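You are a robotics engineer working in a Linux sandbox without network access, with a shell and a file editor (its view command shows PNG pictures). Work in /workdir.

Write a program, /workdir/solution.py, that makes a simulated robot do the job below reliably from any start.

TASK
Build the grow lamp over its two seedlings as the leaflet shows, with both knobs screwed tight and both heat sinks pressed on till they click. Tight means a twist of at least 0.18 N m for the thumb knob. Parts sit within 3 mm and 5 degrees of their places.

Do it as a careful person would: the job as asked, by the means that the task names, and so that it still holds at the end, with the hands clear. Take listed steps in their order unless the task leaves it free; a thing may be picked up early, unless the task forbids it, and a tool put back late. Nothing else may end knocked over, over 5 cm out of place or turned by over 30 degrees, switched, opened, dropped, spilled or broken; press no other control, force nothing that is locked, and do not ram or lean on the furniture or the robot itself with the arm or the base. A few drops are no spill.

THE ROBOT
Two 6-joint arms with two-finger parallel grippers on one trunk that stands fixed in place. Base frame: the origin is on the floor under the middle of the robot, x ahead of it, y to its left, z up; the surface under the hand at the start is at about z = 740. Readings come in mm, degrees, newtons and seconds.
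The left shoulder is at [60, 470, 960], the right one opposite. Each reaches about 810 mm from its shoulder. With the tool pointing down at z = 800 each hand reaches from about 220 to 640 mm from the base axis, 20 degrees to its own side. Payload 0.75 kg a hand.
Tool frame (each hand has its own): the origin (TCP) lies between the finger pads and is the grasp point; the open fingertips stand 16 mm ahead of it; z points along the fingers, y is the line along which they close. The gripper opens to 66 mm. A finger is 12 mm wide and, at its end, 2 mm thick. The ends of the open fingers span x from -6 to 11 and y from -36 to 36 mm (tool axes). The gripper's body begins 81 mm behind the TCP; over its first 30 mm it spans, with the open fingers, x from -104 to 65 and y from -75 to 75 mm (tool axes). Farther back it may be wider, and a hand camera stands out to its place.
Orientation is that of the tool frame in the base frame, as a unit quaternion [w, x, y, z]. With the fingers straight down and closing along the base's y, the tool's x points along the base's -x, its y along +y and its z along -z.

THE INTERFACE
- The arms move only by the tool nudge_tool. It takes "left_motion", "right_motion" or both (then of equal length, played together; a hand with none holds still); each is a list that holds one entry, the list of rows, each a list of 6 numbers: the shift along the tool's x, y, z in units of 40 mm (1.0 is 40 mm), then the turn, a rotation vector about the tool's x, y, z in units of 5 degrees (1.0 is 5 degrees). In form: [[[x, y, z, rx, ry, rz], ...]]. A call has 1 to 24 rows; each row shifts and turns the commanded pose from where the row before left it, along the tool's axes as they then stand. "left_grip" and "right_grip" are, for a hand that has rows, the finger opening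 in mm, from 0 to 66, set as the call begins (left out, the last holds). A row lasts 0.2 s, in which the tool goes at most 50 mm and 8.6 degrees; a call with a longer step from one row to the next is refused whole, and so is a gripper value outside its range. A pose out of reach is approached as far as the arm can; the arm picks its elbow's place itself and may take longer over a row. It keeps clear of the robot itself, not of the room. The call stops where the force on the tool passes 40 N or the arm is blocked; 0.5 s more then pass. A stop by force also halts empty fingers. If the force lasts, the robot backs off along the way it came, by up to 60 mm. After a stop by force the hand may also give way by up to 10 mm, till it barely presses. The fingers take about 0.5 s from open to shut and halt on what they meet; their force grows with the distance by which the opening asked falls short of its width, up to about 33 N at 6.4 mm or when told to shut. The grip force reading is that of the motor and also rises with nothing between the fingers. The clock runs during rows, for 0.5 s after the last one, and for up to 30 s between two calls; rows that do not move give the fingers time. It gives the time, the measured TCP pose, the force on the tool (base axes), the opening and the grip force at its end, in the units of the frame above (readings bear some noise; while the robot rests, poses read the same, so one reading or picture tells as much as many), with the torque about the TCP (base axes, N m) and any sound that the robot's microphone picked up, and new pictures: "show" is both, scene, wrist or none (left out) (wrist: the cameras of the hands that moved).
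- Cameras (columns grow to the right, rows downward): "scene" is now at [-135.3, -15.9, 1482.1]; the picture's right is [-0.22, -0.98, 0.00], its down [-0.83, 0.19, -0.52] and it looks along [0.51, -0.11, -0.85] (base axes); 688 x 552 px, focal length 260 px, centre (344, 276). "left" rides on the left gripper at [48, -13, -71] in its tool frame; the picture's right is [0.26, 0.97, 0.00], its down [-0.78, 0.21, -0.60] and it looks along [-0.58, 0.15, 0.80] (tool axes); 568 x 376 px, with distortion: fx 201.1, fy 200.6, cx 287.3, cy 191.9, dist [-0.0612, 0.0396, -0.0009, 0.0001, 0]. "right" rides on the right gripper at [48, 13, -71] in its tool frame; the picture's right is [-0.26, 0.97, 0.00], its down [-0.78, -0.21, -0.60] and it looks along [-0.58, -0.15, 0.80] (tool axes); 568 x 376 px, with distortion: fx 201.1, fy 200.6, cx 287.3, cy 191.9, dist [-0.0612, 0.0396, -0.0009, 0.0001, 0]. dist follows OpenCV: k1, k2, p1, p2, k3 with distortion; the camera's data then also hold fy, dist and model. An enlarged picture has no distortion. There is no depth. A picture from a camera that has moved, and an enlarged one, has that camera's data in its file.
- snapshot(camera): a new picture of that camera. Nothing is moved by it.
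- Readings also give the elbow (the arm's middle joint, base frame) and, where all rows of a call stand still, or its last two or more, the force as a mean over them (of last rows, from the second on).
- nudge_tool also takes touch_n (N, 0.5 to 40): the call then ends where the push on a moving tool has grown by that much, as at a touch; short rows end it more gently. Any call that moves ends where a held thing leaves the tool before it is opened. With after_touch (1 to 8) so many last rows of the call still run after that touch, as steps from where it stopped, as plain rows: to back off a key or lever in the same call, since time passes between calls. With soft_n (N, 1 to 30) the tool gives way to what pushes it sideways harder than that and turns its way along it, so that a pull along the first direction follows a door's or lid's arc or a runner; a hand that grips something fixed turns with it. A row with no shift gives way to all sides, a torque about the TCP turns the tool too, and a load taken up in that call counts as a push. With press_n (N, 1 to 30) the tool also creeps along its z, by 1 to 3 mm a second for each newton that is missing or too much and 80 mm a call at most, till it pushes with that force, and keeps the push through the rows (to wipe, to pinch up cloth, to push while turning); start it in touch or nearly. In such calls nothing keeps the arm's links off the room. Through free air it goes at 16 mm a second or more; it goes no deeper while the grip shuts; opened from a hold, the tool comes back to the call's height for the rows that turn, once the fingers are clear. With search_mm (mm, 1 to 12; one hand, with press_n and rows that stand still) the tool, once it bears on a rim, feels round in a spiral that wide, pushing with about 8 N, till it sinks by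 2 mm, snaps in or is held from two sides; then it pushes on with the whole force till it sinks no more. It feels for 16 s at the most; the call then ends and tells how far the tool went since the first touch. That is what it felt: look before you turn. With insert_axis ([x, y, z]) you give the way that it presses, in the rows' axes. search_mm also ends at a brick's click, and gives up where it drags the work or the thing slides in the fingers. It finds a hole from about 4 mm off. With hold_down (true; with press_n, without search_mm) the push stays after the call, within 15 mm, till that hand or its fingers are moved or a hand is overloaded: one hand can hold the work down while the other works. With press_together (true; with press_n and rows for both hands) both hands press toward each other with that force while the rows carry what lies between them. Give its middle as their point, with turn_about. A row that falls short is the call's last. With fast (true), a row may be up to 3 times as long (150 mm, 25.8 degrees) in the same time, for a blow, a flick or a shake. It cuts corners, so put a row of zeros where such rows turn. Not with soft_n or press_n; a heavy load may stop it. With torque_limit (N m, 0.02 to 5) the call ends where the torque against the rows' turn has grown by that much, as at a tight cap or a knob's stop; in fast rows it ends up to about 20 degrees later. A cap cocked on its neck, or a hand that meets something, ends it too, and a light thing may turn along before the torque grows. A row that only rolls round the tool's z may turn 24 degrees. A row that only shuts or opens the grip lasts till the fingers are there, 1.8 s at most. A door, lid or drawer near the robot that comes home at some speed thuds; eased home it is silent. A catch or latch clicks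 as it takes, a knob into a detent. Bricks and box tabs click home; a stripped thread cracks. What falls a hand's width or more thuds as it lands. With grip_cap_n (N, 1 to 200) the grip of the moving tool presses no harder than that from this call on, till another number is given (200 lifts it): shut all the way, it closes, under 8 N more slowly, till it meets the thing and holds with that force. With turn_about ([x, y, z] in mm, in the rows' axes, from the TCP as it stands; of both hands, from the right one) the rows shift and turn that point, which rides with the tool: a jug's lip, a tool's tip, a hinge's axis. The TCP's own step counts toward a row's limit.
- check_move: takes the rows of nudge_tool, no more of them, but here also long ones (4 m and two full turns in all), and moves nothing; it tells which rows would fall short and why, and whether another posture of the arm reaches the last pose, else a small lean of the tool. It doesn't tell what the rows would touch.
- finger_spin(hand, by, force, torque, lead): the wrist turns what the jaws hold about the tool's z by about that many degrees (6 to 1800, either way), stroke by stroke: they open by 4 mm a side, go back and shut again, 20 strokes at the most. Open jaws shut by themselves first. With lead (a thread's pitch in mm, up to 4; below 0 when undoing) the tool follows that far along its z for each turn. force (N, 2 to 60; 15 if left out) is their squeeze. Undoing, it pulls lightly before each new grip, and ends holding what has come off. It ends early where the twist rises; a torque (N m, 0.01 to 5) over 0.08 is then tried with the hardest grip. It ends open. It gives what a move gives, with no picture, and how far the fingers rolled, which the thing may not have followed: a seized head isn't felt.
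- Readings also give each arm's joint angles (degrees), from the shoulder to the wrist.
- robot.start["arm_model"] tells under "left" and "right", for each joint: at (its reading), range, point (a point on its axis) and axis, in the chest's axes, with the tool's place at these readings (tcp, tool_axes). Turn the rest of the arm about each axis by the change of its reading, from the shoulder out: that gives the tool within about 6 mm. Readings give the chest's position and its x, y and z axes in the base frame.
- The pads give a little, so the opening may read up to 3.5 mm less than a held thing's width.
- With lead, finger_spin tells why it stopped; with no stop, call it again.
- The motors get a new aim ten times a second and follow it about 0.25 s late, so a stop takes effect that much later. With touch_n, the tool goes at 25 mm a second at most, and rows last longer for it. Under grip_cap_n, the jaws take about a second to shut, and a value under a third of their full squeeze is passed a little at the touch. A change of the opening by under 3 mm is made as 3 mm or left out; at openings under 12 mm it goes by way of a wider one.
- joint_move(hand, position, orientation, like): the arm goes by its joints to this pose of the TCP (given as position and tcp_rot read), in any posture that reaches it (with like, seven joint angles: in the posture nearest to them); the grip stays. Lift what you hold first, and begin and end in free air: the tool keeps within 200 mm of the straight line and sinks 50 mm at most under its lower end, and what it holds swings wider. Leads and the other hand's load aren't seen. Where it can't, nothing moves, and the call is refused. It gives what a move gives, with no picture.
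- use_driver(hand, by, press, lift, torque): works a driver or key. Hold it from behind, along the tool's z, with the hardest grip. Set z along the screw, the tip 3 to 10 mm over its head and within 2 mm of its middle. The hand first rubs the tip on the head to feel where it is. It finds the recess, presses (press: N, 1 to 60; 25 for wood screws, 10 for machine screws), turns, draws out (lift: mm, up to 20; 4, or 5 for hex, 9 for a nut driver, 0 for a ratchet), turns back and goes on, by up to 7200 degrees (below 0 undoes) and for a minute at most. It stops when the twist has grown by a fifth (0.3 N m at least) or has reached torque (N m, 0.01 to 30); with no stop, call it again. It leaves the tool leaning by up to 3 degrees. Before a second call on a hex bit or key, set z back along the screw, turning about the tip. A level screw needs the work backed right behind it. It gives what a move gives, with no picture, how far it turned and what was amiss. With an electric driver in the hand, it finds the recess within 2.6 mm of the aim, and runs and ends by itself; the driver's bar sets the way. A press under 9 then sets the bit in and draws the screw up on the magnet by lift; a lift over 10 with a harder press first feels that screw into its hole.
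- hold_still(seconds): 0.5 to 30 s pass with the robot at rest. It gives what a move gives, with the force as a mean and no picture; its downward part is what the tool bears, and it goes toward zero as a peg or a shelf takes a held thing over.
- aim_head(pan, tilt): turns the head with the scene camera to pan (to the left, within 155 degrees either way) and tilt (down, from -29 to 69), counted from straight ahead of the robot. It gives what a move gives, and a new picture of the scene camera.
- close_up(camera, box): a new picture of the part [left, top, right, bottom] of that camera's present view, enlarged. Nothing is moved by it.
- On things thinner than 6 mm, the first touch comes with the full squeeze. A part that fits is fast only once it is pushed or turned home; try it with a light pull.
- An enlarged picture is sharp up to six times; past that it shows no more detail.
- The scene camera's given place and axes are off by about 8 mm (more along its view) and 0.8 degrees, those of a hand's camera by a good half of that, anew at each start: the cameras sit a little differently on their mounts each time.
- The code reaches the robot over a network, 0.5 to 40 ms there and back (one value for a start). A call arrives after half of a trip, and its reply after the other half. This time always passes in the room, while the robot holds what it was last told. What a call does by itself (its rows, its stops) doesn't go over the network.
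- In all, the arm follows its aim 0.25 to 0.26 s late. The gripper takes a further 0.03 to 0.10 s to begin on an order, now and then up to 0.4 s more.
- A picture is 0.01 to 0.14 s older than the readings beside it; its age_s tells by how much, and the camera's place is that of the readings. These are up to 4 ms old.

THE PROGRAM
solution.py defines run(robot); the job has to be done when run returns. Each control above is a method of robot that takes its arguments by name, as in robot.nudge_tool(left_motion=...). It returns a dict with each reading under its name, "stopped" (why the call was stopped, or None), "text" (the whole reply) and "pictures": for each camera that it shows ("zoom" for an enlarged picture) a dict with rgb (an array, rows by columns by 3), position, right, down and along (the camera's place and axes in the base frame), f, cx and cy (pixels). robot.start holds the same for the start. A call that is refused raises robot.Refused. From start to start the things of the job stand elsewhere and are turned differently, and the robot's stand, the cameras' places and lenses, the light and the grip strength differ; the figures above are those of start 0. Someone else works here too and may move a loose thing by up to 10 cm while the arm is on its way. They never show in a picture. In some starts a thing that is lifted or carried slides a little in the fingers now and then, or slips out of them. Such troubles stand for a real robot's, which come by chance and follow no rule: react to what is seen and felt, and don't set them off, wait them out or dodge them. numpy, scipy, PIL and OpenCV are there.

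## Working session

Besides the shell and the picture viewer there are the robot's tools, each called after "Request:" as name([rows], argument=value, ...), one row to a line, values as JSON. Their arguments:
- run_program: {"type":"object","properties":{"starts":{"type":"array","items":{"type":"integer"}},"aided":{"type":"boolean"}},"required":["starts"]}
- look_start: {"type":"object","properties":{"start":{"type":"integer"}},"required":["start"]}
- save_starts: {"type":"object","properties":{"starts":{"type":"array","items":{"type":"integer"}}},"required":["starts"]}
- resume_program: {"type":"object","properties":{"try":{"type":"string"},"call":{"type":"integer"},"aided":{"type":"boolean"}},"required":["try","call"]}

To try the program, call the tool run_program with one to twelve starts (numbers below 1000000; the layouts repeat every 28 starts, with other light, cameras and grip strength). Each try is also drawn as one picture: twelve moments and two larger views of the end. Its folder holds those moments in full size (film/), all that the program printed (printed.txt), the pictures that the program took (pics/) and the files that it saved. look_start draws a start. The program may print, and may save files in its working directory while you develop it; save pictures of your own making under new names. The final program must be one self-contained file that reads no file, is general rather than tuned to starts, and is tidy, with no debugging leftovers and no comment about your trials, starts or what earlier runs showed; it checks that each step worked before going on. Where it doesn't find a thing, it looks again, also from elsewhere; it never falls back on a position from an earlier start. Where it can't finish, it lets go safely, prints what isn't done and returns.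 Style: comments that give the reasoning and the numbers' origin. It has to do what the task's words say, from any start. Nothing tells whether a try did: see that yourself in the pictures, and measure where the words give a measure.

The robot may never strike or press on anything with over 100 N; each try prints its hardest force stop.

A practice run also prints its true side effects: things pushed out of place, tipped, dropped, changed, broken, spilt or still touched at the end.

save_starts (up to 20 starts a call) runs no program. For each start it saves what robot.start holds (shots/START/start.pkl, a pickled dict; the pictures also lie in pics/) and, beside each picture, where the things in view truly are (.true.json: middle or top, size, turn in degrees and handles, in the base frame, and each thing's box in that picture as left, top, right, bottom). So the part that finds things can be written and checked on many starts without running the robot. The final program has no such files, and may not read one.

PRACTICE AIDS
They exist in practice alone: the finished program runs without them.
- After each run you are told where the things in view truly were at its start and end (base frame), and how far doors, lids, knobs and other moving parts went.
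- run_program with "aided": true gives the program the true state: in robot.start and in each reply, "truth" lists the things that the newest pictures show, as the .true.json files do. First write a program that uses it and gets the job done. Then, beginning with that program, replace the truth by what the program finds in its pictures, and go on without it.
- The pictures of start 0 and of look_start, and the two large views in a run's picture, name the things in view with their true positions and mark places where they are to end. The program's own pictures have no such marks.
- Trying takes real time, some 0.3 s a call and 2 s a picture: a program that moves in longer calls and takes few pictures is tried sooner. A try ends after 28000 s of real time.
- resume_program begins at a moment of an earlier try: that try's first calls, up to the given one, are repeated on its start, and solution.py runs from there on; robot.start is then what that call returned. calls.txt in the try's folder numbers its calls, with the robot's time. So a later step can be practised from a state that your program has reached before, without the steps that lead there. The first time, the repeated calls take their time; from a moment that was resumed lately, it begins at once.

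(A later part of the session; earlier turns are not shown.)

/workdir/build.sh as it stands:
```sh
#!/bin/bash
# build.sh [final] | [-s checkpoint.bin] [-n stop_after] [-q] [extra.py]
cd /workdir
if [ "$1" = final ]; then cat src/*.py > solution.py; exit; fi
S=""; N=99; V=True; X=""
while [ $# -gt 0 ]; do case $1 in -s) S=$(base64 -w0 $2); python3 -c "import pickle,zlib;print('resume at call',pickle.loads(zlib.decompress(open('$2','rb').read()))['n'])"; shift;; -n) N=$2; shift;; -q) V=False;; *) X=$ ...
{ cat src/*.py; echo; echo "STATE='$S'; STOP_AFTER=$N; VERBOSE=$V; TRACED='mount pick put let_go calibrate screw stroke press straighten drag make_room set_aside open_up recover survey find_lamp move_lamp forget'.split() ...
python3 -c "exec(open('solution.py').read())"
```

```bash
cd /workdir && grep -v "stock#" runs/051_start111/out.txt | cut -c1-200 | head -40
```

```text
 914     0 mount light module place[555  -2 919]
 914     0   recover
 917  1551     survey [555.22  -5.79 967.76]
 927  1564     fit#0 light module 0.36 [552.34  -1.26 921.68] yaw 88.1 tilt 1.0 d [ 0.6  6.3  3.  -1.   0.   0. ]
 928  1564     fit#1 shade 0.80 [554.91  -0.42 881.63] yaw 88.1 tilt 0.2 d [ 1.4  0.3 -0.1  0.   0.1 -0. ]
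 929  1564     fit#2 light module 0.24 [555.95   1.87 919.27] yaw 88.1 tilt 0.0 d [ 3.9  2.8  0.6 -0.  -0.  -0. ]
 930  1564     fit#3 light module 0.94 [557.31   0.48 922.99] yaw 91.7 tilt 21.8 d [  2.5   1.4   4.3 -20.3  -8.    2.1]
 930  1564   sits R light module[557   0 923] place[555   0 919] -> False
 930  1564     miss [ 0.9 -2.5  4.4] tilt 21.8 yaw -0.5 true None
 930  1564   plan light module[557   0 923] place[555   0 919] -> (7.24,R,(285,35,0),place[555   0 919],(315,35,0))
 930  1564   pick R light module[557   0 923] (285,35,0)
 932  1568     fit#4 light module 0.95 [557.44   1.08 923.03] yaw 91.8 tilt 22.0 d [ 0.6 -0.1 -0.1 -0.1 -0.2  0. ]
 937  1575   put R place[555   0 919] (315,35,0)
 939  1578     fit#5 light module 0.96 [571.87 -20.05 943.06] yaw 118.3 tilt 0.2 d [ 0.3 -0.8  0.3 -0.2 -0.1 -0. ]
 940  1578     fit#6 shade 0.84 [554.98  -0.26 881.46] yaw 88.1 tilt 0.2 d [ 0.1 -0.1 -0.2 -0.  -0.   0. ]
 949  1590     tap R place[555   0 918] [552.5  -3.5 943.1] -> 6.11
 951  1591     fit#7 light module 0.96 [556.07  -0.87 935.36] yaw 117.8 tilt 0.6 d [ 0.4 -0.1  0.1 -0.  -0.1  0. ]
 959  1602     tap R place[555   0 918] [552.   -2.6 943. ] -> 1.04
 959  1602   let_go R light module
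 963  1605     fit#8 light module 0.94 [554.3    0.12 919.02] yaw 117.8 tilt 0.5 d [ 1.4  3.1 -0.6  1.3  0.5  0. ]
 963  1605   sits R light module[554   0 919] place[555   0 918] -> True
 963  1605     miss [0.3 0.6 0.6] tilt 0.5 yaw -0.3 true None
 963  1605 CHECKPOINT 9 call 963
 963  1605 mount light module place[ 554 -105  919]
 963  1605   plan light module[454 244 740] place[ 554 -105  919] -> (9.24,L,(315,0,0),spot[380  60 740],(300,0,0))
 963  1605   pick L light module[454 244 740] (315,0,0)
 966  1616     fit#9 light module 0.96 [452.47 241.74 740.45] yaw 0.0 tilt 0.7 d [-1.4 -2.2  0.5  0.3  0.7 -0. ]
 972  1625   put L spot[380  60 740] (300,0,0)
 974  1628     fit#10 light module 0.97 [379.41  60.53 758.95] yaw -14.5 tilt 0.5 d [ 1.   1.5  0.1  0.1 -0.3  0. ]
 979  1633   let_go L light module
 983  1637     fit#11 light module 0.95 [380.8   59.11 742.55] yaw -15.0 tilt 0.8 d [ 0.6 -0.5  0.5  0.2  0.8 -0. ]
 983  1637   sits L light module[381  59 743] spot[380  60 740] -> True
 983  1637     miss [ 0.8 -0.9  2.6] tilt 0.8 yaw -0.0 true None
 983  1637   plan light module[381  59 743] place[ 554 -105  919] -> (2.93,R,(75,20,0),place[ 554 -105  919],(345,20,0))
 983  1637   pick R light module[381  59 743] (75,20,0)
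 987  1648     fit#12 light module 0.96 [380.47  60.2  739.49] yaw -15.0 tilt 0.6 d [-0.6  1.  -3.1 -0.6 -0.5  0. ]
 994  1658   put R place[ 554 -105  919] (345,20,0)
 996  1663     fit#13 light module 0.96 [ 588.33 -115.53  943.82] yaw -46.3 tilt 0.2 d [-1.1 -0.9 -0.2  0.2 -0.2  0. ]
 997  1663     fit#14 shade 0.77 [ 553.19 -104.67  881.86] yaw 44.0 tilt 0.2 d [-0.4  0.7  0.1 -0.   0.  -0. ]
1005  1672     tap R place[ 553 -105  919] [ 550.8 -106.9  945.3] -> 0.12
```

```bash
cd /workdir && cp -r src dev/src_v17 && ./build.sh -q && awk 'length>120' src/*.py | wc -l
```

```text
0
```

Request:
run_program(starts=[124,125,126,127,128,129,130,131,132,133,134,135])

```text
start 124: the program ran to its end; ended at 1502 s after 913 calls; force stops 0; side effects: none; picture: runs/052_start124/film.png
truly, at the start (base frame, mm): lamp base middle [496.0, 66.0, 759.0], turned -88.0 degrees; pot saucer middle [381.0, 105.0, 757.0], turned -86.0 degrees; lamp bar middle [619.0, 64.0, 747.0], turned -87.0 degrees; square post middle [537.0, 269.0, 832.0], turned -98.0 degrees; seedling pot middle [514.0, 341.0, 780.0], turned 9.0 degrees; lamp shade middle [623.0, -240.0, 762.0], turned -129.0 degrees; light module middle [446.0, 297.0, 749.0], turned 40.0 degrees; square post middle [602.0, 260.0, 832.0], turned -98.0 degrees; seedling pot middle [356.0, 301.0, 780.0], turned 54.0 degrees; lamp shade middle [701.0, -216.0, 762.0], turned 175.0 degrees; light module middle [493.0, -218.0, 749.0], turned -88.0 degrees; thumb knob middle [653.0, -154.0, 753.0], turned -177.0 degrees; heat sink middle [408.0, -286.0, 755.0], turned 50.0 degrees; thumb knob middle [371.0, -79.0, 753.0], turned 56.0 degrees; heat sink middle [566.0, -140.0, 755.0], turned -64.0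 degrees; mist pipe middle [605.0, -755.0, 815.0], turned 90.0 degrees
truly, at the end (base frame, mm): lamp base middle [496.0, 66.0, 759.0], turned -88.0 degrees; pot saucer middle [497.0, 66.0, 771.0], turned -88.0 degrees; lamp bar middle [496.0, 66.0, 901.0], turned -87.0 degrees; square post middle [501.0, -52.0, 836.0], turned -179.0 degrees; seedling pot middle [499.0, 14.0, 798.0], turned -49.0 degrees; lamp shade middle [494.0, 118.0, 904.0], turned -68.0 degrees; light module middle [494.0, 119.0, 928.0], turned 13.0 degrees; square post middle [491.0, 184.0, 836.0], turned -88.0 degrees; seedling pot middle [495.0, 118.0, 798.0], turned 52.0 degrees; lamp shade middle [499.0, 14.0, 904.0], turned -140.0 degrees; thumb knob middle [501.0, -52.0, 921.0], turned -174.0 degrees; heat sink middle [494.0, 118.0, 935.0], turned 92.0 degrees; thumb knob middle [491.0, 184.0, 921.0], turned 53.0 degrees; heat sink middle [499.0, 14.0, 935.0], turned -89.0 degrees; float ring middle [365.0, -455.0, 747.0], turned 90.0 degrees; float keeper middle [365.0, -405.0, 747.0], turned 90.0 degrees
truly, parts that move: brown carton right bottom flap turns from 90 (shut) to 0 (open) degrees: -0 at the start, -0 to -0 on the way, -0 at the end
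doubts [] fitted 15

start 125: the program ran to its end; ended at 1950 s after 1327 calls; force stops 0; side effects: none; picture: runs/052_start125/film.png
truly, at the start (base frame, mm): lamp base middle [435.0, -77.0, 759.0], turned -89.0 degrees; pot saucer middle [303.0, -101.0, 757.0], turned 81.0 degrees; lamp bar middle [570.0, -87.0, 747.0], turned -83.0 degrees; square post middle [501.0, 150.0, 832.0], turned -88.0 degrees; seedling pot middle [332.0, 141.0, 780.0], turned -36.0 degrees; lamp shade middle [453.0, -419.0, 762.0], turned 63.0 degrees; light module middle [258.0, 49.0, 749.0], turned 30.0 degrees; square post middle [567.0, 152.0, 832.0], turned -88.0 degrees; seedling pot middle [426.0, 141.0, 780.0], turned 86.0 degrees; lamp shade middle [492.0, -287.0, 762.0], turned 6.0 degrees; light module middle [315.0, -251.0, 749.0], turned 2.0 degrees; thumb knob middle [582.0, -397.0, 753.0], turned -47.0 degrees; heat sink middle [327.0, -365.0, 755.0], turned -1.0 degrees; thumb knob middle [391.0, -294.0, 753.0], turned -4.0 degrees; heat sink middle [327.0, 49.0, 755.0], turned -83.0 degrees; humidifier tank middle [485.0, -532.0, 790.0], turned 90.0 degrees
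truly, at the end (base frame, mm): lamp base middle [435.0, -77.0, 759.0], turned -89.0 degrees; pot saucer middle [435.0, -77.0, 771.0], turned 91.0 degrees; lamp bar middle [434.0, -76.0, 901.0], turned -90.0 degrees; square post middle [433.0, 41.0, 836.0], turned 179.0 degrees; seedling pot middle [435.0, -25.0, 798.0], turned -48.0 degrees; lamp shade middle [434.0, -25.0, 904.0], turned 139.0 degrees; light module middle [435.0, -130.0, 928.0], turned -74.0 degrees; square post middle [436.0, -195.0, 836.0], turned 179.0 degrees; seedling pot middle [437.0, -130.0, 798.0], turned 163.0 degrees; lamp shade middle [435.0, -129.0, 904.0], turned -10.0 degrees; light module middle [435.0, -24.0, 928.0], turned 72.0 degrees; thumb knob middle [433.0, 41.0, 921.0], turned 16.0 degrees; heat sink middle [434.0, -25.0, 935.0], turned 88.0 degrees; thumb knob middle [436.0, -195.0, 921.0], turned -6.0 degrees; heat sink middle [435.0, -129.0, 935.0], turned -90.0 degrees; filter cartridge middle [325.0, -502.0, 756.0], turned 90.0 degrees
truly, parts that move: brown carton back bottom flap turns from 90 (shut) to 0 (open) degrees: 0 at the start, 0 to 0 on the way, 0 at the end
Mishap: the right hand would have to go beyond its reach
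Mishap: the heat sink does not go in
Mishap: the heat sink does not go in
doubts [] fitted 15

start 126: the program ran to its end; ended at 1586 s after 951 calls; force stops 0; side effects: none; picture: runs/052_start126/film.png
truly, at the start (base frame, mm): lamp base middle [500.0, 124.0, 759.0], turned -89.0 degrees; pot saucer middle [372.0, 109.0, 757.0], turned -82.0 degrees; lamp bar middle [620.0, 98.0, 747.0], turned -102.0 degrees; square post middle [528.0, 312.0, 832.0], turned -91.0 degrees; seedling pot middle [611.0, 384.0, 780.0], turned -88.0 degrees; lamp shade middle [622.0, -97.0, 762.0], turned -119.0 degrees; light module middle [327.0, 351.0, 749.0], turned -74.0 degrees; square post middle [594.0, 311.0, 832.0], turned -91.0 degrees; seedling pot middle [347.0, 280.0, 780.0], turned -49.0 degrees; lamp shade middle [489.0, -210.0, 762.0], turned 117.0 degrees; light module middle [367.0, -28.0, 749.0], turned 96.0 degrees; thumb knob middle [552.0, -91.0, 753.0], turned -176.0 degrees; heat sink middle [429.0, -60.0, 755.0], turned -9.0 degrees; thumb knob middle [623.0, -163.0, 753.0], turned -114.0 degrees; heat sink middle [351.0, -158.0, 755.0], turned -65.0 degrees; post holder middle [561.0, 311.0, 754.0], turned -91.0 degrees
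truly, at the end (base frame, mm): lamp base middle [500.0, 124.0, 759.0], turned -89.0 degrees; pot saucer middle [500.0, 123.0, 771.0], turned -89.0 degrees; lamp bar middle [500.0, 124.0, 901.0], turned -89.0 degrees; square post middle [501.0, 5.0, 836.0], turned 180.0 degrees; seedling pot middle [501.0, 71.0, 798.0], turned -129.0 degrees; lamp shade middle [501.0, 72.0, 904.0], turned -83.0 degrees; light module middle [501.0, 72.0, 928.0], turned 37.0 degrees; square post middle [498.0, 242.0, 836.0], turned -91.0 degrees; seedling pot middle [501.0, 175.0, 798.0], turned -47.0 degrees; lamp shade middle [500.0, 176.0, 904.0], turned -133.0 degrees; light module middle [499.0, 176.0, 928.0], turned 26.0 degrees; thumb knob middle [498.0, 242.0, 921.0], turned -145.0 degrees; heat sink middle [500.0, 176.0, 935.0], turned 89.0 degrees; thumb knob middle [501.0, 5.0, 921.0], turned -87.0 degrees; heat sink middle [501.0, 72.0, 935.0], turned 89.0 degrees; float ring middle [365.0, -405.0, 747.0], turned 90.0 degrees
truly, parts that move: brown carton right bottom flap turns from 90 (shut) to 0 (open) degrees: -0 at the start, -0 to -0 on the way, -0 at the end
doubts [] fitted 15

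start 127: the program ran to its end; ended at 1314 s after 787 calls; force stops 0; side effects: none; picture: runs/052_start127/film.png
truly, at the start (base frame, mm): lamp base middle [446.0, 12.0, 759.0], turned -96.0 degrees; pot saucer middle [325.0, 10.0, 757.0], turned -90.0 degrees; lamp bar middle [573.0, 16.0, 747.0], turned -82.0 degrees; square post middle [496.0, 218.0, 832.0], turned -95.0 degrees; seedling pot middle [299.0, 228.0, 780.0], turned -175.0 degrees; lamp shade middle [350.0, -282.0, 762.0], turned 125.0 degrees; light module middle [310.0, 161.0, 749.0], turned -44.0 degrees; square post middle [562.0, 212.0, 832.0], turned -95.0 degrees; seedling pot middle [426.0, 299.0, 780.0], turned -168.0 degrees; lamp shade middle [698.0, -180.0, 762.0], turned 56.0 degrees; light module middle [257.0, 156.0, 749.0], turned 103.0 degrees; thumb knob middle [275.0, -153.0, 753.0], turned 0.0 degrees; heat sink middle [519.0, -196.0, 755.0], turned -41.0 degrees; thumb knob middle [568.0, -304.0, 753.0], turned 101.0 degrees; heat sink middle [415.0, -191.0, 755.0], turned -57.0 degrees; post holder middle [529.0, 215.0, 754.0], turned -95.0 degrees
truly, at the end (base frame, mm): lamp base middle [446.0, 12.0, 759.0], turned -96.0 degrees; pot saucer middle [446.0, 11.0, 771.0], turned -96.0 degrees; lamp bar middle [446.0, 12.0, 901.0], turned -96.0 degrees; square post middle [432.0, -106.0, 836.0], turned -98.0 degrees; seedling pot middle [452.0, 62.0, 798.0], turned 179.0 degrees; lamp shade middle [451.0, 64.0, 904.0], turned 8.0 degrees; light module middle [451.0, 64.0, 928.0], turned -60.0 degrees; square post middle [459.0, 129.0, 836.0], turned -98.0 degrees; seedling pot middle [441.0, -41.0, 798.0], turned 111.0 degrees; lamp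 shade middle [440.0, -40.0, 904.0], turned 78.0 degrees; thumb knob middle [458.0, 129.0, 921.0], turned 45.0 degrees; heat sink middle [440.0, -40.0, 935.0], turned 83.0 degrees; thumb knob middle [432.0, -106.0, 921.0], turned 120.0 degrees; heat sink middle [451.0, 64.0, 935.0], turned 83.0 degrees; float ring middle [315.0, -505.0, 747.0], turned 90.0 degrees; float keeper middle [315.0, -455.0, 747.0], turned 90.0 degrees
truly, parts that move: brown carton right bottom flap turns from 90 (shut) to 0 (open) degrees: -0 at the start, -0 to -0 on the way, -0 at the end
doubts [] fitted 15

start 128: the program ran to its end; ended at 1468 s after 850 calls; force stops 0; side effects: none; picture: runs/052_start128/film.png
truly, at the start (base frame, mm): lamp base middle [434.0, 55.0, 759.0], turned -88.0 degrees; pot saucer middle [307.0, 78.0, 757.0], turned -84.0 degrees; lamp bar middle [562.0, 79.0, 747.0], turned -89.0 degrees; square post middle [569.0, 264.0, 832.0], turned -80.0 degrees; seedling pot middle [321.0, 331.0, 780.0], turned 137.0 degrees; lamp shade middle [590.0, -289.0, 762.0], turned 139.0 degrees; light module middle [493.0, 298.0, 749.0], turned -63.0 degrees; square post middle [634.0, 276.0, 832.0], turned -80.0 degrees; seedling pot middle [408.0, 258.0, 780.0], turned -172.0 degrees; lamp shade middle [408.0, -144.0, 762.0], turned 21.0 degrees; light module middle [293.0, -161.0, 749.0], turned -61.0 degrees; thumb knob middle [566.0, -149.0, 753.0], turned 100.0 degrees; heat sink middle [445.0, -230.0, 755.0], turned 165.0 degrees; thumb knob middle [353.0, -241.0, 753.0], turned -43.0 degrees; heat sink middle [338.0, -68.0, 755.0], turned 89.0 degrees; filter cartridge middle [325.0, -352.0, 756.0], turned 90.0 degrees
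truly, at the end (base frame, mm): lamp base middle [434.0, 56.0, 759.0], turned -88.0 degrees; pot saucer middle [434.0, 56.0, 771.0], turned -88.0 degrees; lamp bar middle [434.0, 56.0, 901.0], turned -88.0 degrees; square post middle [429.0, 173.0, 836.0], turned -88.0 degrees; seedling pot middle [433.0, 108.0, 798.0], turned 124.0 degrees; lamp shade middle [436.0, 5.0, 904.0], turned -101.0 degrees; light module middle [433.0, 108.0, 928.0], turned -75.0 degrees; square post middle [438.0, -62.0, 836.0], turned -179.0 degrees; seedling pot middle [437.0, 3.0, 798.0], turned -3.0 degrees; lamp shade middle [433.0, 108.0, 904.0], turned 56.0 degrees; thumb knob middle [438.0, -62.0, 921.0], turned 68.0 degrees; heat sink middle [436.0, 5.0, 935.0], turned -89.0 degrees; thumb knob middle [429.0, 173.0, 921.0], turned -19.0 degrees; heat sink middle [433.0, 108.0, 935.0], turned 92.0 degrees; float ring middle [315.0, -455.0, 747.0], turned 90.0 degrees; float keeper middle [315.0, -405.0, 747.0], turned 90.0 degrees
truly, parts that move: brown carton right bottom flap turns from 90 (shut) to 0 (open) degrees: -0 at the start, -0 to -0 on the way, -0 at the end
Mishap: the pot slipped out of the fingers
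doubts [] fitted 15

start 129: the program ran to its end; ended at 2259 s after 1004 calls; force stops 0; side effects: gl sink0 on the floor; picture: runs/052_start129/film.png
truly, at the start (base frame, mm): lamp base middle [455.0, 27.0, 759.0], turned -89.0 degrees; pot saucer middle [317.0, 40.0, 757.0], turned -79.0 degrees; lamp bar middle [555.0, 10.0, 747.0], turned -90.0 degrees; square post middle [550.0, 197.0, 832.0], turned -88.0 degrees; seedling pot middle [364.0, 228.0, 780.0], turned -16.0 degrees; lamp shade middle [580.0, -219.0, 762.0], turned 77.0 degrees; light module middle [552.0, 288.0, 749.0], turned 178.0 degrees; square post middle [616.0, 199.0, 832.0], turned -88.0 degrees; seedling pot middle [629.0, 281.0, 780.0], turned -35.0 degrees; lamp shade middle [455.0, -280.0, 762.0], turned 43.0 degrees; light module middle [510.0, -174.0, 749.0], turned 127.0 degrees; thumb knob middle [599.0, -330.0, 753.0], turned -153.0 degrees; heat sink middle [333.0, -123.0, 755.0], turned 85.0 degrees; thumb knob middle [412.0, -202.0, 753.0], turned 107.0 degrees; heat sink middle [323.0, -251.0, 755.0], turned -104.0 degrees; filter cartridge middle [325.0, -402.0, 756.0], turned 90.0 degrees
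truly, at the end (base frame, mm): lamp base middle [455.0, 27.0, 759.0], turned -89.0 degrees; pot saucer middle [455.0, 26.0, 771.0], turned -89.0 degrees; lamp bar middle [455.0, 26.0, 901.0], turned -89.0 degrees; square post middle [452.0, 145.0, 836.0], turned -90.0 degrees; seedling pot middle [454.0, 78.0, 798.0], turned -12.0 degrees; lamp shade middle [454.0, 79.0, 904.0], turned 77.0 degrees; light module middle [454.0, 79.0, 928.0], turned 103.0 degrees; square post middle [457.0, -91.0, 836.0], turned -90.0 degrees; seedling pot middle [457.0, -27.0, 798.0], turned -65.0 degrees; lamp shade middle [456.0, -26.0, 904.0], turned 76.0 degrees; light module middle [456.0, -26.0, 928.0], turned 112.0 degrees; thumb knob middle [457.0, -91.0, 921.0], turned -131.0 degrees; heat sink middle [-22.0, -360.0, 15.0], turned -33.0 degrees; thumb knob middle [452.0, 145.0, 921.0], turned 176.0 degrees; heat sink middle [454.0, 79.0, 935.0], turned -89.0 degrees; float keeper middle [315.0, -455.0, 747.0], turned 90.0 degrees
truly, parts that move: brown carton right bottom flap turns from 90 (shut) to 0 (open) degrees: -0 at the start, -0 to -0 on the way, -0 at the end
Mishap: the heat sink slipped out of the fingers
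Mishap: no loose heat sink is to be seen
Mishap: no loose heat sink is to be seen
Mishap: no loose heat sink is to be seen
Mishap: no grip reaches the heat sink
doubts [] fitted 14
FAILED Trouble('no grip reaches the heat sink')

start 130: the program ran to its end; ended at 1367 s after 841 calls; force stops 0; side effects: none; picture: runs/052_start130/film.png
truly, at the start (base frame, mm): lamp base middle [456.0, 19.0, 759.0], turned -93.0 degrees; pot saucer middle [320.0, -22.0, 757.0], turned -79.0 degrees; lamp bar middle [571.0, 71.0, 747.0], turned -88.0 degrees; square post middle [519.0, 250.0, 832.0], turned -92.0 degrees; seedling pot middle [334.0, 268.0, 780.0], turned 3.0 degrees; lamp shade middle [611.0, -201.0, 762.0], turned 115.0 degrees; light module middle [296.0, 183.0, 749.0], turned 142.0 degrees; square post middle [585.0, 247.0, 832.0], turned -92.0 degrees; seedling pot middle [417.0, 254.0, 780.0], turned -149.0 degrees; lamp shade middle [697.0, -280.0, 762.0], turned -109.0 degrees; light module middle [338.0, -313.0, 749.0], turned -140.0 degrees; thumb knob middle [491.0, -218.0, 753.0], turned -102.0 degrees; heat sink middle [399.0, -180.0, 755.0], turned -37.0 degrees; thumb knob middle [586.0, -287.0, 753.0], turned -19.0 degrees; heat sink middle [307.0, -220.0, 755.0], turned -153.0 degrees; filter cartridge middle [325.0, -402.0, 756.0], turned 90.0 degrees
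truly, at the end (base frame, mm): lamp base middle [456.0, 18.0, 759.0], turned -93.0 degrees; pot saucer middle [457.0, 18.0, 771.0], turned -93.0 degrees; lamp bar middle [455.0, 19.0, 901.0], turned -93.0 degrees; square post middle [449.0, -100.0, 836.0], turned -94.0 degrees; seedling pot middle [460.0, 69.0, 798.0], turned -16.0 degrees; lamp shade middle [459.0, 70.0, 904.0], turned 142.0 degrees; light module middle [458.0, 71.0, 928.0], turned 143.0 degrees; square post middle [462.0, 137.0, 836.0], turned -94.0 degrees; seedling pot middle [454.0, -34.0, 798.0], turned 149.0 degrees; lamp shade middle [452.0, -34.0, 904.0], turned -52.0 degrees; thumb knob middle [462.0, 137.0, 921.0], turned -85.0 degrees; heat sink middle [452.0, -34.0, 935.0], turned -94.0 degrees; thumb knob middle [448.0, -100.0, 921.0], turned -20.0 degrees; heat sink middle [459.0, 70.0, 935.0], turned -94.0 degrees; float ring middle [315.0, -505.0, 747.0], turned 90.0 degrees; float keeper middle [315.0, -455.0, 747.0], turned 90.0 degrees
truly, parts that move: brown carton right bottom flap turns from 90 (shut) to 0 (open) degrees: -0 at the start, -0 to -0 on the way, -0 at the end
doubts [] fitted 15

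start 131: the program ran to its end; ended at 1436 s after 831 calls; force stops 0; side effects: none; picture: runs/052_start131/film.png
truly, at the start (base frame, mm): lamp base middle [453.0, -25.0, 759.0], turned -86.0 degrees; pot saucer middle [310.0, -60.0, 757.0], turned -94.0 degrees; lamp bar middle [574.0, -27.0, 747.0], turned -92.0 degrees; square post middle [585.0, 153.0, 832.0], turned -76.0 degrees; seedling pot middle [315.0, 208.0, 780.0], turned 57.0 degrees; lamp shade middle [353.0, -283.0, 762.0], turned -113.0 degrees; light module middle [418.0, 152.0, 749.0], turned -2.0 degrees; square post middle [650.0, 169.0, 832.0], turned -76.0 degrees; seedling pot middle [403.0, 239.0, 780.0], turned -75.0 degrees; lamp shade middle [541.0, -251.0, 762.0], turned 150.0 degrees; light module middle [315.0, -378.0, 749.0], turned -134.0 degrees; thumb knob middle [325.0, -204.0, 753.0], turned 75.0 degrees; heat sink middle [439.0, -279.0, 755.0], turned -103.0 degrees; thumb knob middle [583.0, -345.0, 753.0], turned 90.0 degrees; heat sink middle [480.0, -372.0, 755.0], turned -169.0 degrees; filter cartridge middle [325.0, -452.0, 756.0], turned 90.0 degrees
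truly, at the end (base frame, mm): lamp base middle [453.0, -25.0, 759.0], turned -86.0 degrees; pot saucer middle [454.0, -25.0, 771.0], turned -86.0 degrees; lamp bar middle [453.0, -26.0, 901.0], turned -86.0 degrees; square post middle [444.0, 92.0, 836.0], turned -177.0 degrees; seedling pot middle [458.0, -76.0, 798.0], turned -87.0 degrees; lamp shade middle [457.0, -78.0, 904.0], turned -96.0 degrees; light module middle [450.0, 27.0, 928.0], turned -15.0 degrees; square post middle [462.0, -142.0, 836.0], turned -177.0 degrees; seedling pot middle [451.0, 27.0, 798.0], turned -86.0 degrees; lamp shade middle [449.0, 27.0, 904.0], turned -178.0 degrees; light module middle [456.0, -78.0, 928.0], turned -99.0 degrees; thumb knob middle [444.0, 92.0, 921.0], turned 117.0 degrees; heat sink middle [456.0, -78.0, 935.0], turned -86.0 degrees; thumb knob middle [461.0, -143.0, 921.0], turned -62.0 degrees; heat sink middle [449.0, 27.0, 935.0], turned -86.0 degrees; filter cartridge middle [325.0, -452.0, 756.0], turned 90.0 degrees
truly, parts that move: brown carton right bottom flap turns from 90 (shut) to 0 (open) degrees: -0 at the start, -0 to -0 on the way, -0 at the end
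doubts [] fitted 15

start 132: the program ran to its end; ended at 1467 s after 865 calls; force stops 0; side effects: none; picture: runs/052_start132/film.png
truly, at the start (base frame, mm): lamp base middle [495.0, 10.0, 759.0], turned -90.0 degrees; pot saucer middle [353.0, 9.0, 757.0], turned -86.0 degrees; lamp bar middle [616.0, 70.0, 747.0], turned -92.0 degrees; square post middle [538.0, 266.0, 832.0], turned -83.0 degrees; seedling pot middle [450.0, 234.0, 780.0], turned -81.0 degrees; lamp shade middle [656.0, -245.0, 762.0], turned 137.0 degrees; light module middle [357.0, 247.0, 749.0], turned 84.0 degrees; square post middle [604.0, 273.0, 832.0], turned -83.0 degrees; seedling pot middle [693.0, 284.0, 780.0], turned 0.0 degrees; lamp shade middle [575.0, -185.0, 762.0], turned -74.0 degrees; light module middle [358.0, -132.0, 749.0], turned -36.0 degrees; thumb knob middle [490.0, -206.0, 753.0], turned -15.0 degrees; heat sink middle [450.0, -271.0, 755.0], turned 160.0 degrees; thumb knob middle [520.0, -332.0, 753.0], turned 22.0 degrees; heat sink middle [362.0, -235.0, 755.0], turned 176.0 degrees; filter cartridge middle [375.0, -402.0, 756.0], turned 90.0 degrees
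truly, at the end (base frame, mm): lamp base middle [495.0, 10.0, 759.0], turned -90.0 degrees; pot saucer middle [494.0, 9.0, 771.0], turned -90.0 degrees; lamp bar middle [496.0, 10.0, 901.0], turned -90.0 degrees; square post middle [495.0, -108.0, 836.0], turned 179.0 degrees; seedling pot middle [494.0, 61.0, 798.0], turned 159.0 degrees; lamp shade middle [497.0, 62.0, 904.0], turned 169.0 degrees; light module middle [497.0, 63.0, 928.0], turned 9.0 degrees; square post middle [495.0, 128.0, 836.0], turned -90.0 degrees; seedling pot middle [494.0, -43.0, 798.0], turned -30.0 degrees; lamp shade middle [496.0, -42.0, 904.0], turned -88.0 degrees; light module middle [496.0, -42.0, 928.0], turned -35.0 degrees; thumb knob middle [495.0, 128.0, 921.0], turned 99.0 degrees; heat sink middle [496.0, -42.0, 935.0], turned -90.0 degrees; thumb knob middle [495.0, -108.0, 921.0], turned 94.0 degrees; heat sink middle [497.0, 62.0, 935.0], turned -90.0 degrees; float keeper middle [365.0, -455.0, 747.0], turned 90.0 degrees
truly, parts that move: brown carton right bottom flap turns from 90 (shut) to 0 (open) degrees: -0 at the start, -0 to -0 on the way, -0 at the end
doubts [] fitted 15

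start 133: the program ran to its end; ended at 1369 s after 833 calls; force stops 0; side effects: none; picture: runs/052_start133/film.png
truly, at the start (base frame, mm): lamp base middle [431.0, -16.0, 759.0], turned -93.0 degrees; pot saucer middle [302.0, 52.0, 757.0], turned 95.0 degrees; lamp bar middle [543.0, 3.0, 747.0], turned -87.0 degrees; square post middle [480.0, 206.0, 832.0], turned -93.0 degrees; seedling pot middle [301.0, 236.0, 780.0], turned -152.0 degrees; lamp shade middle [414.0, -280.0, 762.0], turned 106.0 degrees; light module middle [278.0, -111.0, 749.0], turned -24.0 degrees; square post middle [546.0, 203.0, 832.0], turned -93.0 degrees; seedling pot middle [504.0, 286.0, 780.0], turned 156.0 degrees; lamp shade middle [583.0, -194.0, 762.0], turned -87.0 degrees; light module middle [668.0, -251.0, 749.0], turned 131.0 degrees; thumb knob middle [744.0, -218.0, 753.0], turned -31.0 degrees; heat sink middle [411.0, -207.0, 755.0], turned -163.0 degrees; thumb knob middle [290.0, -185.0, 753.0], turned 119.0 degrees; heat sink middle [533.0, -325.0, 755.0], turned 163.0 degrees; humidifier tank middle [485.0, -432.0, 790.0], turned 90.0 degrees
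truly, at the end (base frame, mm): lamp base middle [431.0, -16.0, 759.0], turned -93.0 degrees; pot saucer middle [432.0, -16.0, 771.0], turned 87.0 degrees; lamp bar middle [432.0, -17.0, 901.0], turned -93.0 degrees; square post middle [424.0, -134.0, 836.0], turned 175.0 degrees; seedling pot middle [434.0, 36.0, 798.0], turned -156.0 degrees; lamp shade middle [429.0, -68.0, 904.0], turned 116.0 degrees; light module middle [435.0, 35.0, 928.0], turned 18.0 degrees; square post middle [438.0, 101.0, 836.0], turned -94.0 degrees; seedling pot middle [429.0, -67.0, 798.0], turned -44.0 degrees; lamp shade middle [435.0, 35.0, 904.0], turned -61.0 degrees; thumb knob middle [438.0, 101.0, 921.0], turned 80.0 degrees; heat sink middle [435.0, 35.0, 935.0], turned 86.0 degrees; thumb knob middle [424.0, -134.0, 921.0], turned 77.0 degrees; heat sink middle [429.0, -68.0, 935.0], turned -92.0 degrees; float keeper middle [315.0, -455.0, 747.0], turned 90.0 degrees; float ring middle [315.0, -505.0, 747.0], turned 90.0 degrees
truly, parts that move: brown carton right bottom flap turns from 90 (shut) to 0 (open) degrees: -0 at the start, -0 to -0 on the way, -0 at the end
Mishap: the knob does not come down on the table
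doubts [] fitted 15

start 134: the program ran to its end; ended at 1467 s after 871 calls; force stops 0; side effects: none; picture: runs/052_start134/film.png
truly, at the start (base frame, mm): lamp base middle [445.0, 92.0, 759.0], turned -92.0 degrees; pot saucer middle [304.0, 100.0, 757.0], turned -85.0 degrees; lamp bar middle [604.0, 91.0, 747.0], turned -90.0 degrees; square post middle [520.0, 376.0, 832.0], turned -125.0 degrees; seedling pot middle [394.0, 374.0, 780.0], turned 68.0 degrees; lamp shade middle [580.0, -238.0, 762.0], turned -90.0 degrees; light module middle [425.0, -94.0, 749.0], turned 93.0 degrees; square post middle [574.0, 338.0, 832.0], turned -125.0 degrees; seedling pot middle [305.0, 292.0, 780.0], turned -54.0 degrees; lamp shade middle [617.0, -163.0, 762.0], turned 80.0 degrees; light module middle [488.0, -162.0, 749.0], turned 19.0 degrees; thumb knob middle [363.0, -128.0, 753.0], turned -135.0 degrees; heat sink middle [283.0, -49.0, 755.0], turned -81.0 degrees; thumb knob middle [526.0, -110.0, 753.0], turned 3.0 degrees; heat sink middle [288.0, -170.0, 755.0], turned -84.0 degrees; filter cartridge middle [325.0, -302.0, 756.0], turned 90.0 degrees
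truly, at the end (base frame, mm): lamp base middle [445.0, 92.0, 759.0], turned -92.0 degrees; pot saucer middle [446.0, 92.0, 771.0], turned -92.0 degrees; lamp bar middle [445.0, 93.0, 901.0], turned -92.0 degrees; square post middle [441.0, -26.0, 836.0], turned 176.0 degrees; seedling pot middle [443.0, 39.0, 798.0], turned 63.0 degrees; lamp shade middle [447.0, 146.0, 904.0], turned -78.0 degrees; light module middle [447.0, 146.0, 928.0], turned 137.0 degrees; square post middle [449.0, 210.0, 836.0], turned -93.0 degrees; seedling pot middle [447.0, 143.0, 798.0], turned -55.0 degrees; lamp shade middle [443.0, 42.0, 904.0], turned 109.0 degrees; light module middle [443.0, 42.0, 928.0], turned 77.0 degrees; thumb knob middle [449.0, 210.0, 921.0], turned -73.0 degrees; heat sink middle [447.0, 146.0, 935.0], turned -93.0 degrees; thumb knob middle [441.0, -26.0, 921.0], turned -39.0 degrees; heat sink middle [443.0, 42.0, 935.0], turned -92.0 degrees; float ring middle [315.0, -405.0, 747.0], turned 90.0 degrees
doubts [] fitted 15

start 135: the program ran to its end; ended at 1276 s after 777 calls; force stops 0; side effects: none; picture: runs/052_start135/film.png
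truly, at the start (base frame, mm): lamp base middle [445.0, 41.0, 759.0], turned -84.0 degrees; pot saucer middle [325.0, 60.0, 757.0], turned -90.0 degrees; lamp bar middle [603.0, 47.0, 747.0], turned -91.0 degrees; square post middle [548.0, 263.0, 832.0], turned -61.0 degrees; seedling pot middle [347.0, 312.0, 780.0], turned -143.0 degrees; lamp shade middle [530.0, -159.0, 762.0], turned 116.0 degrees; light module middle [338.0, 240.0, 749.0], turned 36.0 degrees; square post middle [605.0, 295.0, 832.0], turned -61.0 degrees; seedling pot middle [459.0, 343.0, 780.0], turned -21.0 degrees; lamp shade middle [626.0, -251.0, 762.0], turned -14.0 degrees; light module middle [257.0, -34.0, 749.0], turned 74.0 degrees; thumb knob middle [501.0, -234.0, 753.0], turned -90.0 degrees; heat sink middle [299.0, -101.0, 755.0], turned 125.0 degrees; thumb knob middle [419.0, -140.0, 753.0], turned -97.0 degrees; heat sink middle [391.0, -228.0, 755.0], turned -21.0 degrees; filter cartridge middle [325.0, -352.0, 756.0], turned 90.0 degrees
truly, at the end (base frame, mm): lamp base middle [445.0, 40.0, 759.0], turned -84.0 degrees; pot saucer middle [446.0, 39.0, 771.0], turned -84.0 degrees; lamp bar middle [446.0, 40.0, 901.0], turned -84.0 degrees; square post middle [433.0, 157.0, 836.0], turned 5.0 degrees; seedling pot middle [441.0, 91.0, 798.0], turned -151.0 degrees; lamp shade middle [451.0, -11.0, 904.0], turned 128.0 degrees; light module middle [441.0, 92.0, 928.0], turned -5.0 degrees; square post middle [458.0, -78.0, 836.0], turned -85.0 degrees; seedling pot middle [451.0, -13.0, 798.0], turned -90.0 degrees; lamp shade middle [441.0, 92.0, 904.0], turned 58.0 degrees; thumb knob middle [458.0, -78.0, 921.0], turned -145.0 degrees; heat sink middle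 [441.0, 92.0, 935.0], turned 96.0 degrees; thumb knob middle [433.0, 157.0, 921.0], turned -77.0 degrees; heat sink middle [451.0, -11.0, 935.0], turned 95.0 degrees; float ring middle [315.0, -455.0, 747.0], turned 90.0 degrees; float keeper middle [315.0, -405.0, 747.0], turned 90.0 degrees
truly, parts that move: brown carton right bottom flap turns from 90 (shut) to 0 (open) degrees: -0 at the start, -0 to -0 on the way, -0 at the end
doubts [] fitted 15
```

```bash
cd /workdir && grep -v "stock#.*gone () new ()" runs/052_start129/out.txt | sed -n '/CHECKPOINT 10/,$p' | cut -c1-200 | grep -v "push" | head -60
```

```text
 748  1221 CHECKPOINT 10 call 748
 748  1221 plan heat sink[ 330 -127  740] place[455  73 919] -> (4.42,L,(210,20,0),place[455  73 919],(210,20,0))
 748  1221 plan heat sink[ 318 -254  740] place[455  73 919] -> (7.00,R,(330,0,0),spot[300   0 740],(330,0,0))
 748  1221 pick L heat sink[ 330 -127  740] (210,20,0)
 753  1236   fit#160 heat sink 0.90 [ 331.44 -126.96  739.29] yaw 83.9 tilt 0.1 d [ 0.2 -1.  -0.7 -0.1 -0.  -0.2]
 761  1250 put L place[455  73 919] (210,20,0)
 762  1253   !! nudge_tool stopped in row 9 (left hand): the held thing left the tool; the commanded pose is now the measured one ['heard: thud']
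 762  1253   TROUBLE the heat sink slipped out of the fingers
 762  1253 recover
 763  1255   !! hold_still None ['heard: thud']
 764  1256   survey [ 326.07 -110.82  964.17]
 783  1298     fit#161 heat sink 0.49 [ 739.79 -253.53  740.  ] yaw -4.9 tilt 0.0 d [ 2.3 14.   0.  -0.   0.  -4.9]
 783  1298     fit#162 heat sink 0.57 [ 734.33 -251.21  740.  ] yaw -61.1 tilt 0.0 d [  6.8  -8.7   0.    0.   -0.  -61.1]
 783  1298     fit#163 heat sink 0.61 [ 756.89 -262.77  740.  ] yaw 5.8 tilt 0.0 d [-5.6 14.7 -0.  -0.   0.   5.8]
 783  1298     fit#164 heat sink 0.47 [ 728.8  -274.08  740.  ] yaw -48.2 tilt 0.0 d [ 18.8  -9.1   0.    0.    0.  -48.2]
 783  1298     fit#165 heat sink/90 0.51 [ 722.79 -271.83  740.  ] yaw -25.8 tilt 0.0 d [ -2.2  -4.3  -0.    0.    0.  -25.8]
 783  1298     fit#166 heat sink/90 0.64 [ 724.51 -246.27  740.  ] yaw -22.0 tilt 0.0 d [  4.5  -8.8  -0.   -0.   -0.  -22. ]
 783  1298     fit#167 heat sink/180 0.54 [ 750.53 -271.51  740.  ] yaw -0.0 tilt 0.0 d [13. -4. -0.  0.  0. -0.]
 783  1298     fit#168 heat sink/180 0.52 [ 716.69 -242.13  740.  ] yaw 0.0 tilt 0.0 d [-10.8   0.4  -0.    0.    0.    0. ]
 783  1298     fit#169 heat sink/180 0.51 [ 749.76 -271.13  740.  ] yaw -0.0 tilt 0.0 d [-12.7   6.4   0.    0.    0.   -0. ]
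 783  1298     fit#170 heat sink/180 0.46 [ 708.87 -269.2   740.  ] yaw 0.0 tilt 0.0 d [-1.1 -4.2  0.   0.  -0.   0. ]
 783  1298     fit#171 heat sink 0.63 [ 755.96 -262.2   740.06] yaw 16.8 tilt 1.4 d [18.5  5.3  0.1 -1.2  0.7 16.8]
 783  1298     fit#172 heat sink 0.65 [ 754.97 -260.77  739.64] yaw -57.6 tilt 0.8 d [ -0.5   1.6  -0.4  -0.6   0.6 -74.4]
 783  1298     fit#173 heat sink 0.64 [ 755.3  -261.1   739.54] yaw -58.3 tilt 0.8 d [ 0.5  0.1 -0.5 -0.8  0.  -0.7]
 783  1298     fit#174 heat sink 0.57 [ 736.49 -252.86  739.8 ] yaw -46.3 tilt 0.8 d [  9.  -10.4  -0.2  -0.1  -0.8 -46.3]
 783  1298     fit#175 heat sink 0.65 [ 755.23 -260.99  739.81] yaw 10.2 tilt 1.1 d [18.8  7.9 -0.2 -0.3  1.1 56.4]
 783  1298     fit#176 heat sink 0.63 [ 756.27 -262.56  740.07] yaw 15.5 tilt 1.5 d [ 0.8 -1.7  0.1 -1.3  0.6  5.4]
 783  1298     fit#177 heat sink 0.62 [ 757.01 -262.77  739.58] yaw 21.5 tilt 0.9 d [-5.5 14.7 -0.4 -0.5  0.8 21.5]
 783  1298     fit#178 heat sink 0.66 [ 754.61 -260.57  739.9 ] yaw 10.7 tilt 1.2 d [ -1.4   2.9  -0.1  -0.1   1.2 -10.8]
 783  1298     fit#179 heat sink 0.65 [ 756.92 -262.95  739.94] yaw 15.9 tilt 1.1 d [ 1.8 -2.8 -0.1 -1.   0.6  5.1]
 783  1298     fit#180 heat sink 0.45 [ 731.51 -275.68  740.22] yaw 5.4 tilt 1.4 d [ 21.5 -10.7   0.2   0.3  -1.4   5.4]
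 783  1298     fit#181 heat sink 0.57 [ 747.92 -282.88  739.61] yaw -86.2 tilt 1.1 d [ 15.7  -8.7  -0.4   0.4   1.1 -91.6]
 783  1298     fit#182 heat sink 0.64 [ 756.58 -262.72  740.03] yaw -165.5 tilt 1.0 d [-19.5  10.    0.    0.4  -1.  -79.3]
 783  1298     fit#183 heat sink/90 0.68 [ 723.89 -244.54  740.38] yaw -16.5 tilt 0.4 d [ -1.1  23.    0.4  -0.2  -0.4 -16.5]
 783  1298     fit#184 heat sink/90 0.57 [ 715.9  -242.13  739.6 ] yaw -14.3 tilt 0.7 d [-8.3  0.  -0.4 -0.4  0.5  2.2]
 783  1298     fit#185 heat sink/90 0.68 [ 724.56 -243.26  740.38] yaw -10.7 tilt 0.7 d [ 8.7  1.   0.4  0.3 -0.6  3.6]
 783  1298     fit#186 heat sink/90 0.65 [ 724.29 -246.33  740.1 ] yaw -22.5 tilt 0.8 d [  4.3  -8.8   0.1  -0.1  -0.8 -22.5]
 783  1298     fit#187 heat sink/90 0.65 [ 723.96 -245.65  740.22] yaw -20.7 tilt 0.6 d [-0.6  0.5  0.2  0.1 -0.6  1.8]
 783  1298     fit#188 heat sink/90 0.69 [ 724.32 -244.    740.3 ] yaw -13.4 tilt 0.6 d [-0.3  1.7  0.3 -0.3 -0.5  7.3]
 783  1298     fit#189 heat sink/180 0.51 [ 750.69 -271.62  739.73] yaw 0.0 tilt 1.1 d [13.2 -4.1 -0.3  0.3  1.  -0. ]
 783  1298     fit#190 heat sink/180 0.57 [ 750.73 -259.94  740.27] yaw 0.0 tilt 0.5 d [ 0.  11.7  0.3  0.2  0.5 -0. ]
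 783  1298     fit#191 heat sink/180 0.51 [ 748.18 -270.33  740.68] yaw 0.0 tilt 0.8 d [ -2.6 -10.4   0.7   0.4   0.7   0. ]
 783  1298     fit#192 heat sink/180 0.55 [ 717.82 -242.75  739.33] yaw 0.0 tilt 0.9 d [-9.7 -0.3 -0.7  0.2  0.9  0. ]
 783  1298     fit#193 heat sink/180 0.55 [ 717.73 -242.78  739.36] yaw 0.0 tilt 0.9 d [-0.1 -0.  -0.6  0.3  0.9  0. ]
 783  1298     fit#194 heat sink/180 0.55 [ 717.68 -242.77  739.38] yaw 0.0 tilt 0.9 d [-0.   0.  -0.6  0.3  0.9  0. ]
 783  1298     fit#195 heat sink/180 0.51 [ 749.16 -270.77  740.32] yaw 0.0 tilt 0.9 d [-13.3   6.7   0.3   0.5   0.7  -0. ]
 783  1298     fit#196 heat sink/180 0.57 [ 745.67 -293.82  740.27] yaw 0.0 tilt 0.9 d [ -3.5 -23.1   0.3   0.2   0.9  -0. ]
 783  1298     fit#197 heat sink/180 0.51 [ 749.58 -270.86  740.19] yaw 0.0 tilt 0.9 d [ 3.9 23.   0.2  0.7  0.7  0. ]
 783  1298     fit#198 heat sink/180 0.54 [ 716.95 -242.73  739.63] yaw 0.0 tilt 1.0 d [ 7.  22.3 -0.4  0.3  1.   0. ]
 783  1298     fit#199 heat sink/180 0.53 [ 717.2  -242.65  739.57] yaw 0.0 tilt 0.9 d [ 0.2  0.1 -0.4  0.3  0.9  0. ]
 783  1298     fit#200 heat sink/180 0.56 [ 717.65 -243.11  739.32] yaw 0.0 tilt 1.0 d [ 0.5 -0.5 -0.7  0.3  1.   0. ]
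 785  1320     fit#201 heat sink 0.48 [ 727.31 -221.55  740.  ] yaw -40.1 tilt 0.0 d [ 12.3  -6.5  -0.   -0.    0.  -40.1]
 785  1320     fit#202 heat sink 0.47 [ 701.9  -286.38  740.  ] yaw -9.0 tilt 0.0 d [ 6.9 -3.9 -0.  -0.  -0.  -9. ]
 785  1320     fit#203 heat sink 0.47 [ 709.29 -241.22  740.  ] yaw 4.6 tilt 0.0 d [ 16.8 -11.2  -0.   -0.    0.    4.6]
 785  1320     fit#204 heat sink 0.42 [ 718.85 -283.31  740.  ] yaw 22.1 tilt 0.0 d [-3.7 -0.8 -0.   0.  -0.  22.1]
 785  1320     fit#205 heat sink 0.41 [811.48  -7.22 740.  ] yaw 0.3 tilt 0.0 d [ 4.   2.8 -0.  -0.   0.   0.3]
 785  1320     fit#206 heat sink 0.43 [ 706.87 -255.64  740.  ] yaw -27.3 tilt 0.0 d [ -0.6   1.9   0.    0.    0.  -27.3]
 785  1320     fit#207 heat sink/90 0.45 [ 708.81 -193.5   740.  ] yaw 4.0 tilt 0.0 d [ 3.8 11.5  0.  -0.   0.   4. ]
 785  1320     fit#208 heat sink/90 0.63 [ 690.23 -286.96  740.  ] yaw -52.1 tilt 0.0 d [ -4.8  -9.5   0.   -0.   -0.  -52.1]
 785  1320     fit#209 heat sink/90 0.45 [ 698.56 -243.22  740.  ] yaw -1.5 tilt 0.0 d [-1.4 -8.2  0.   0.   0.  -1.5]
```

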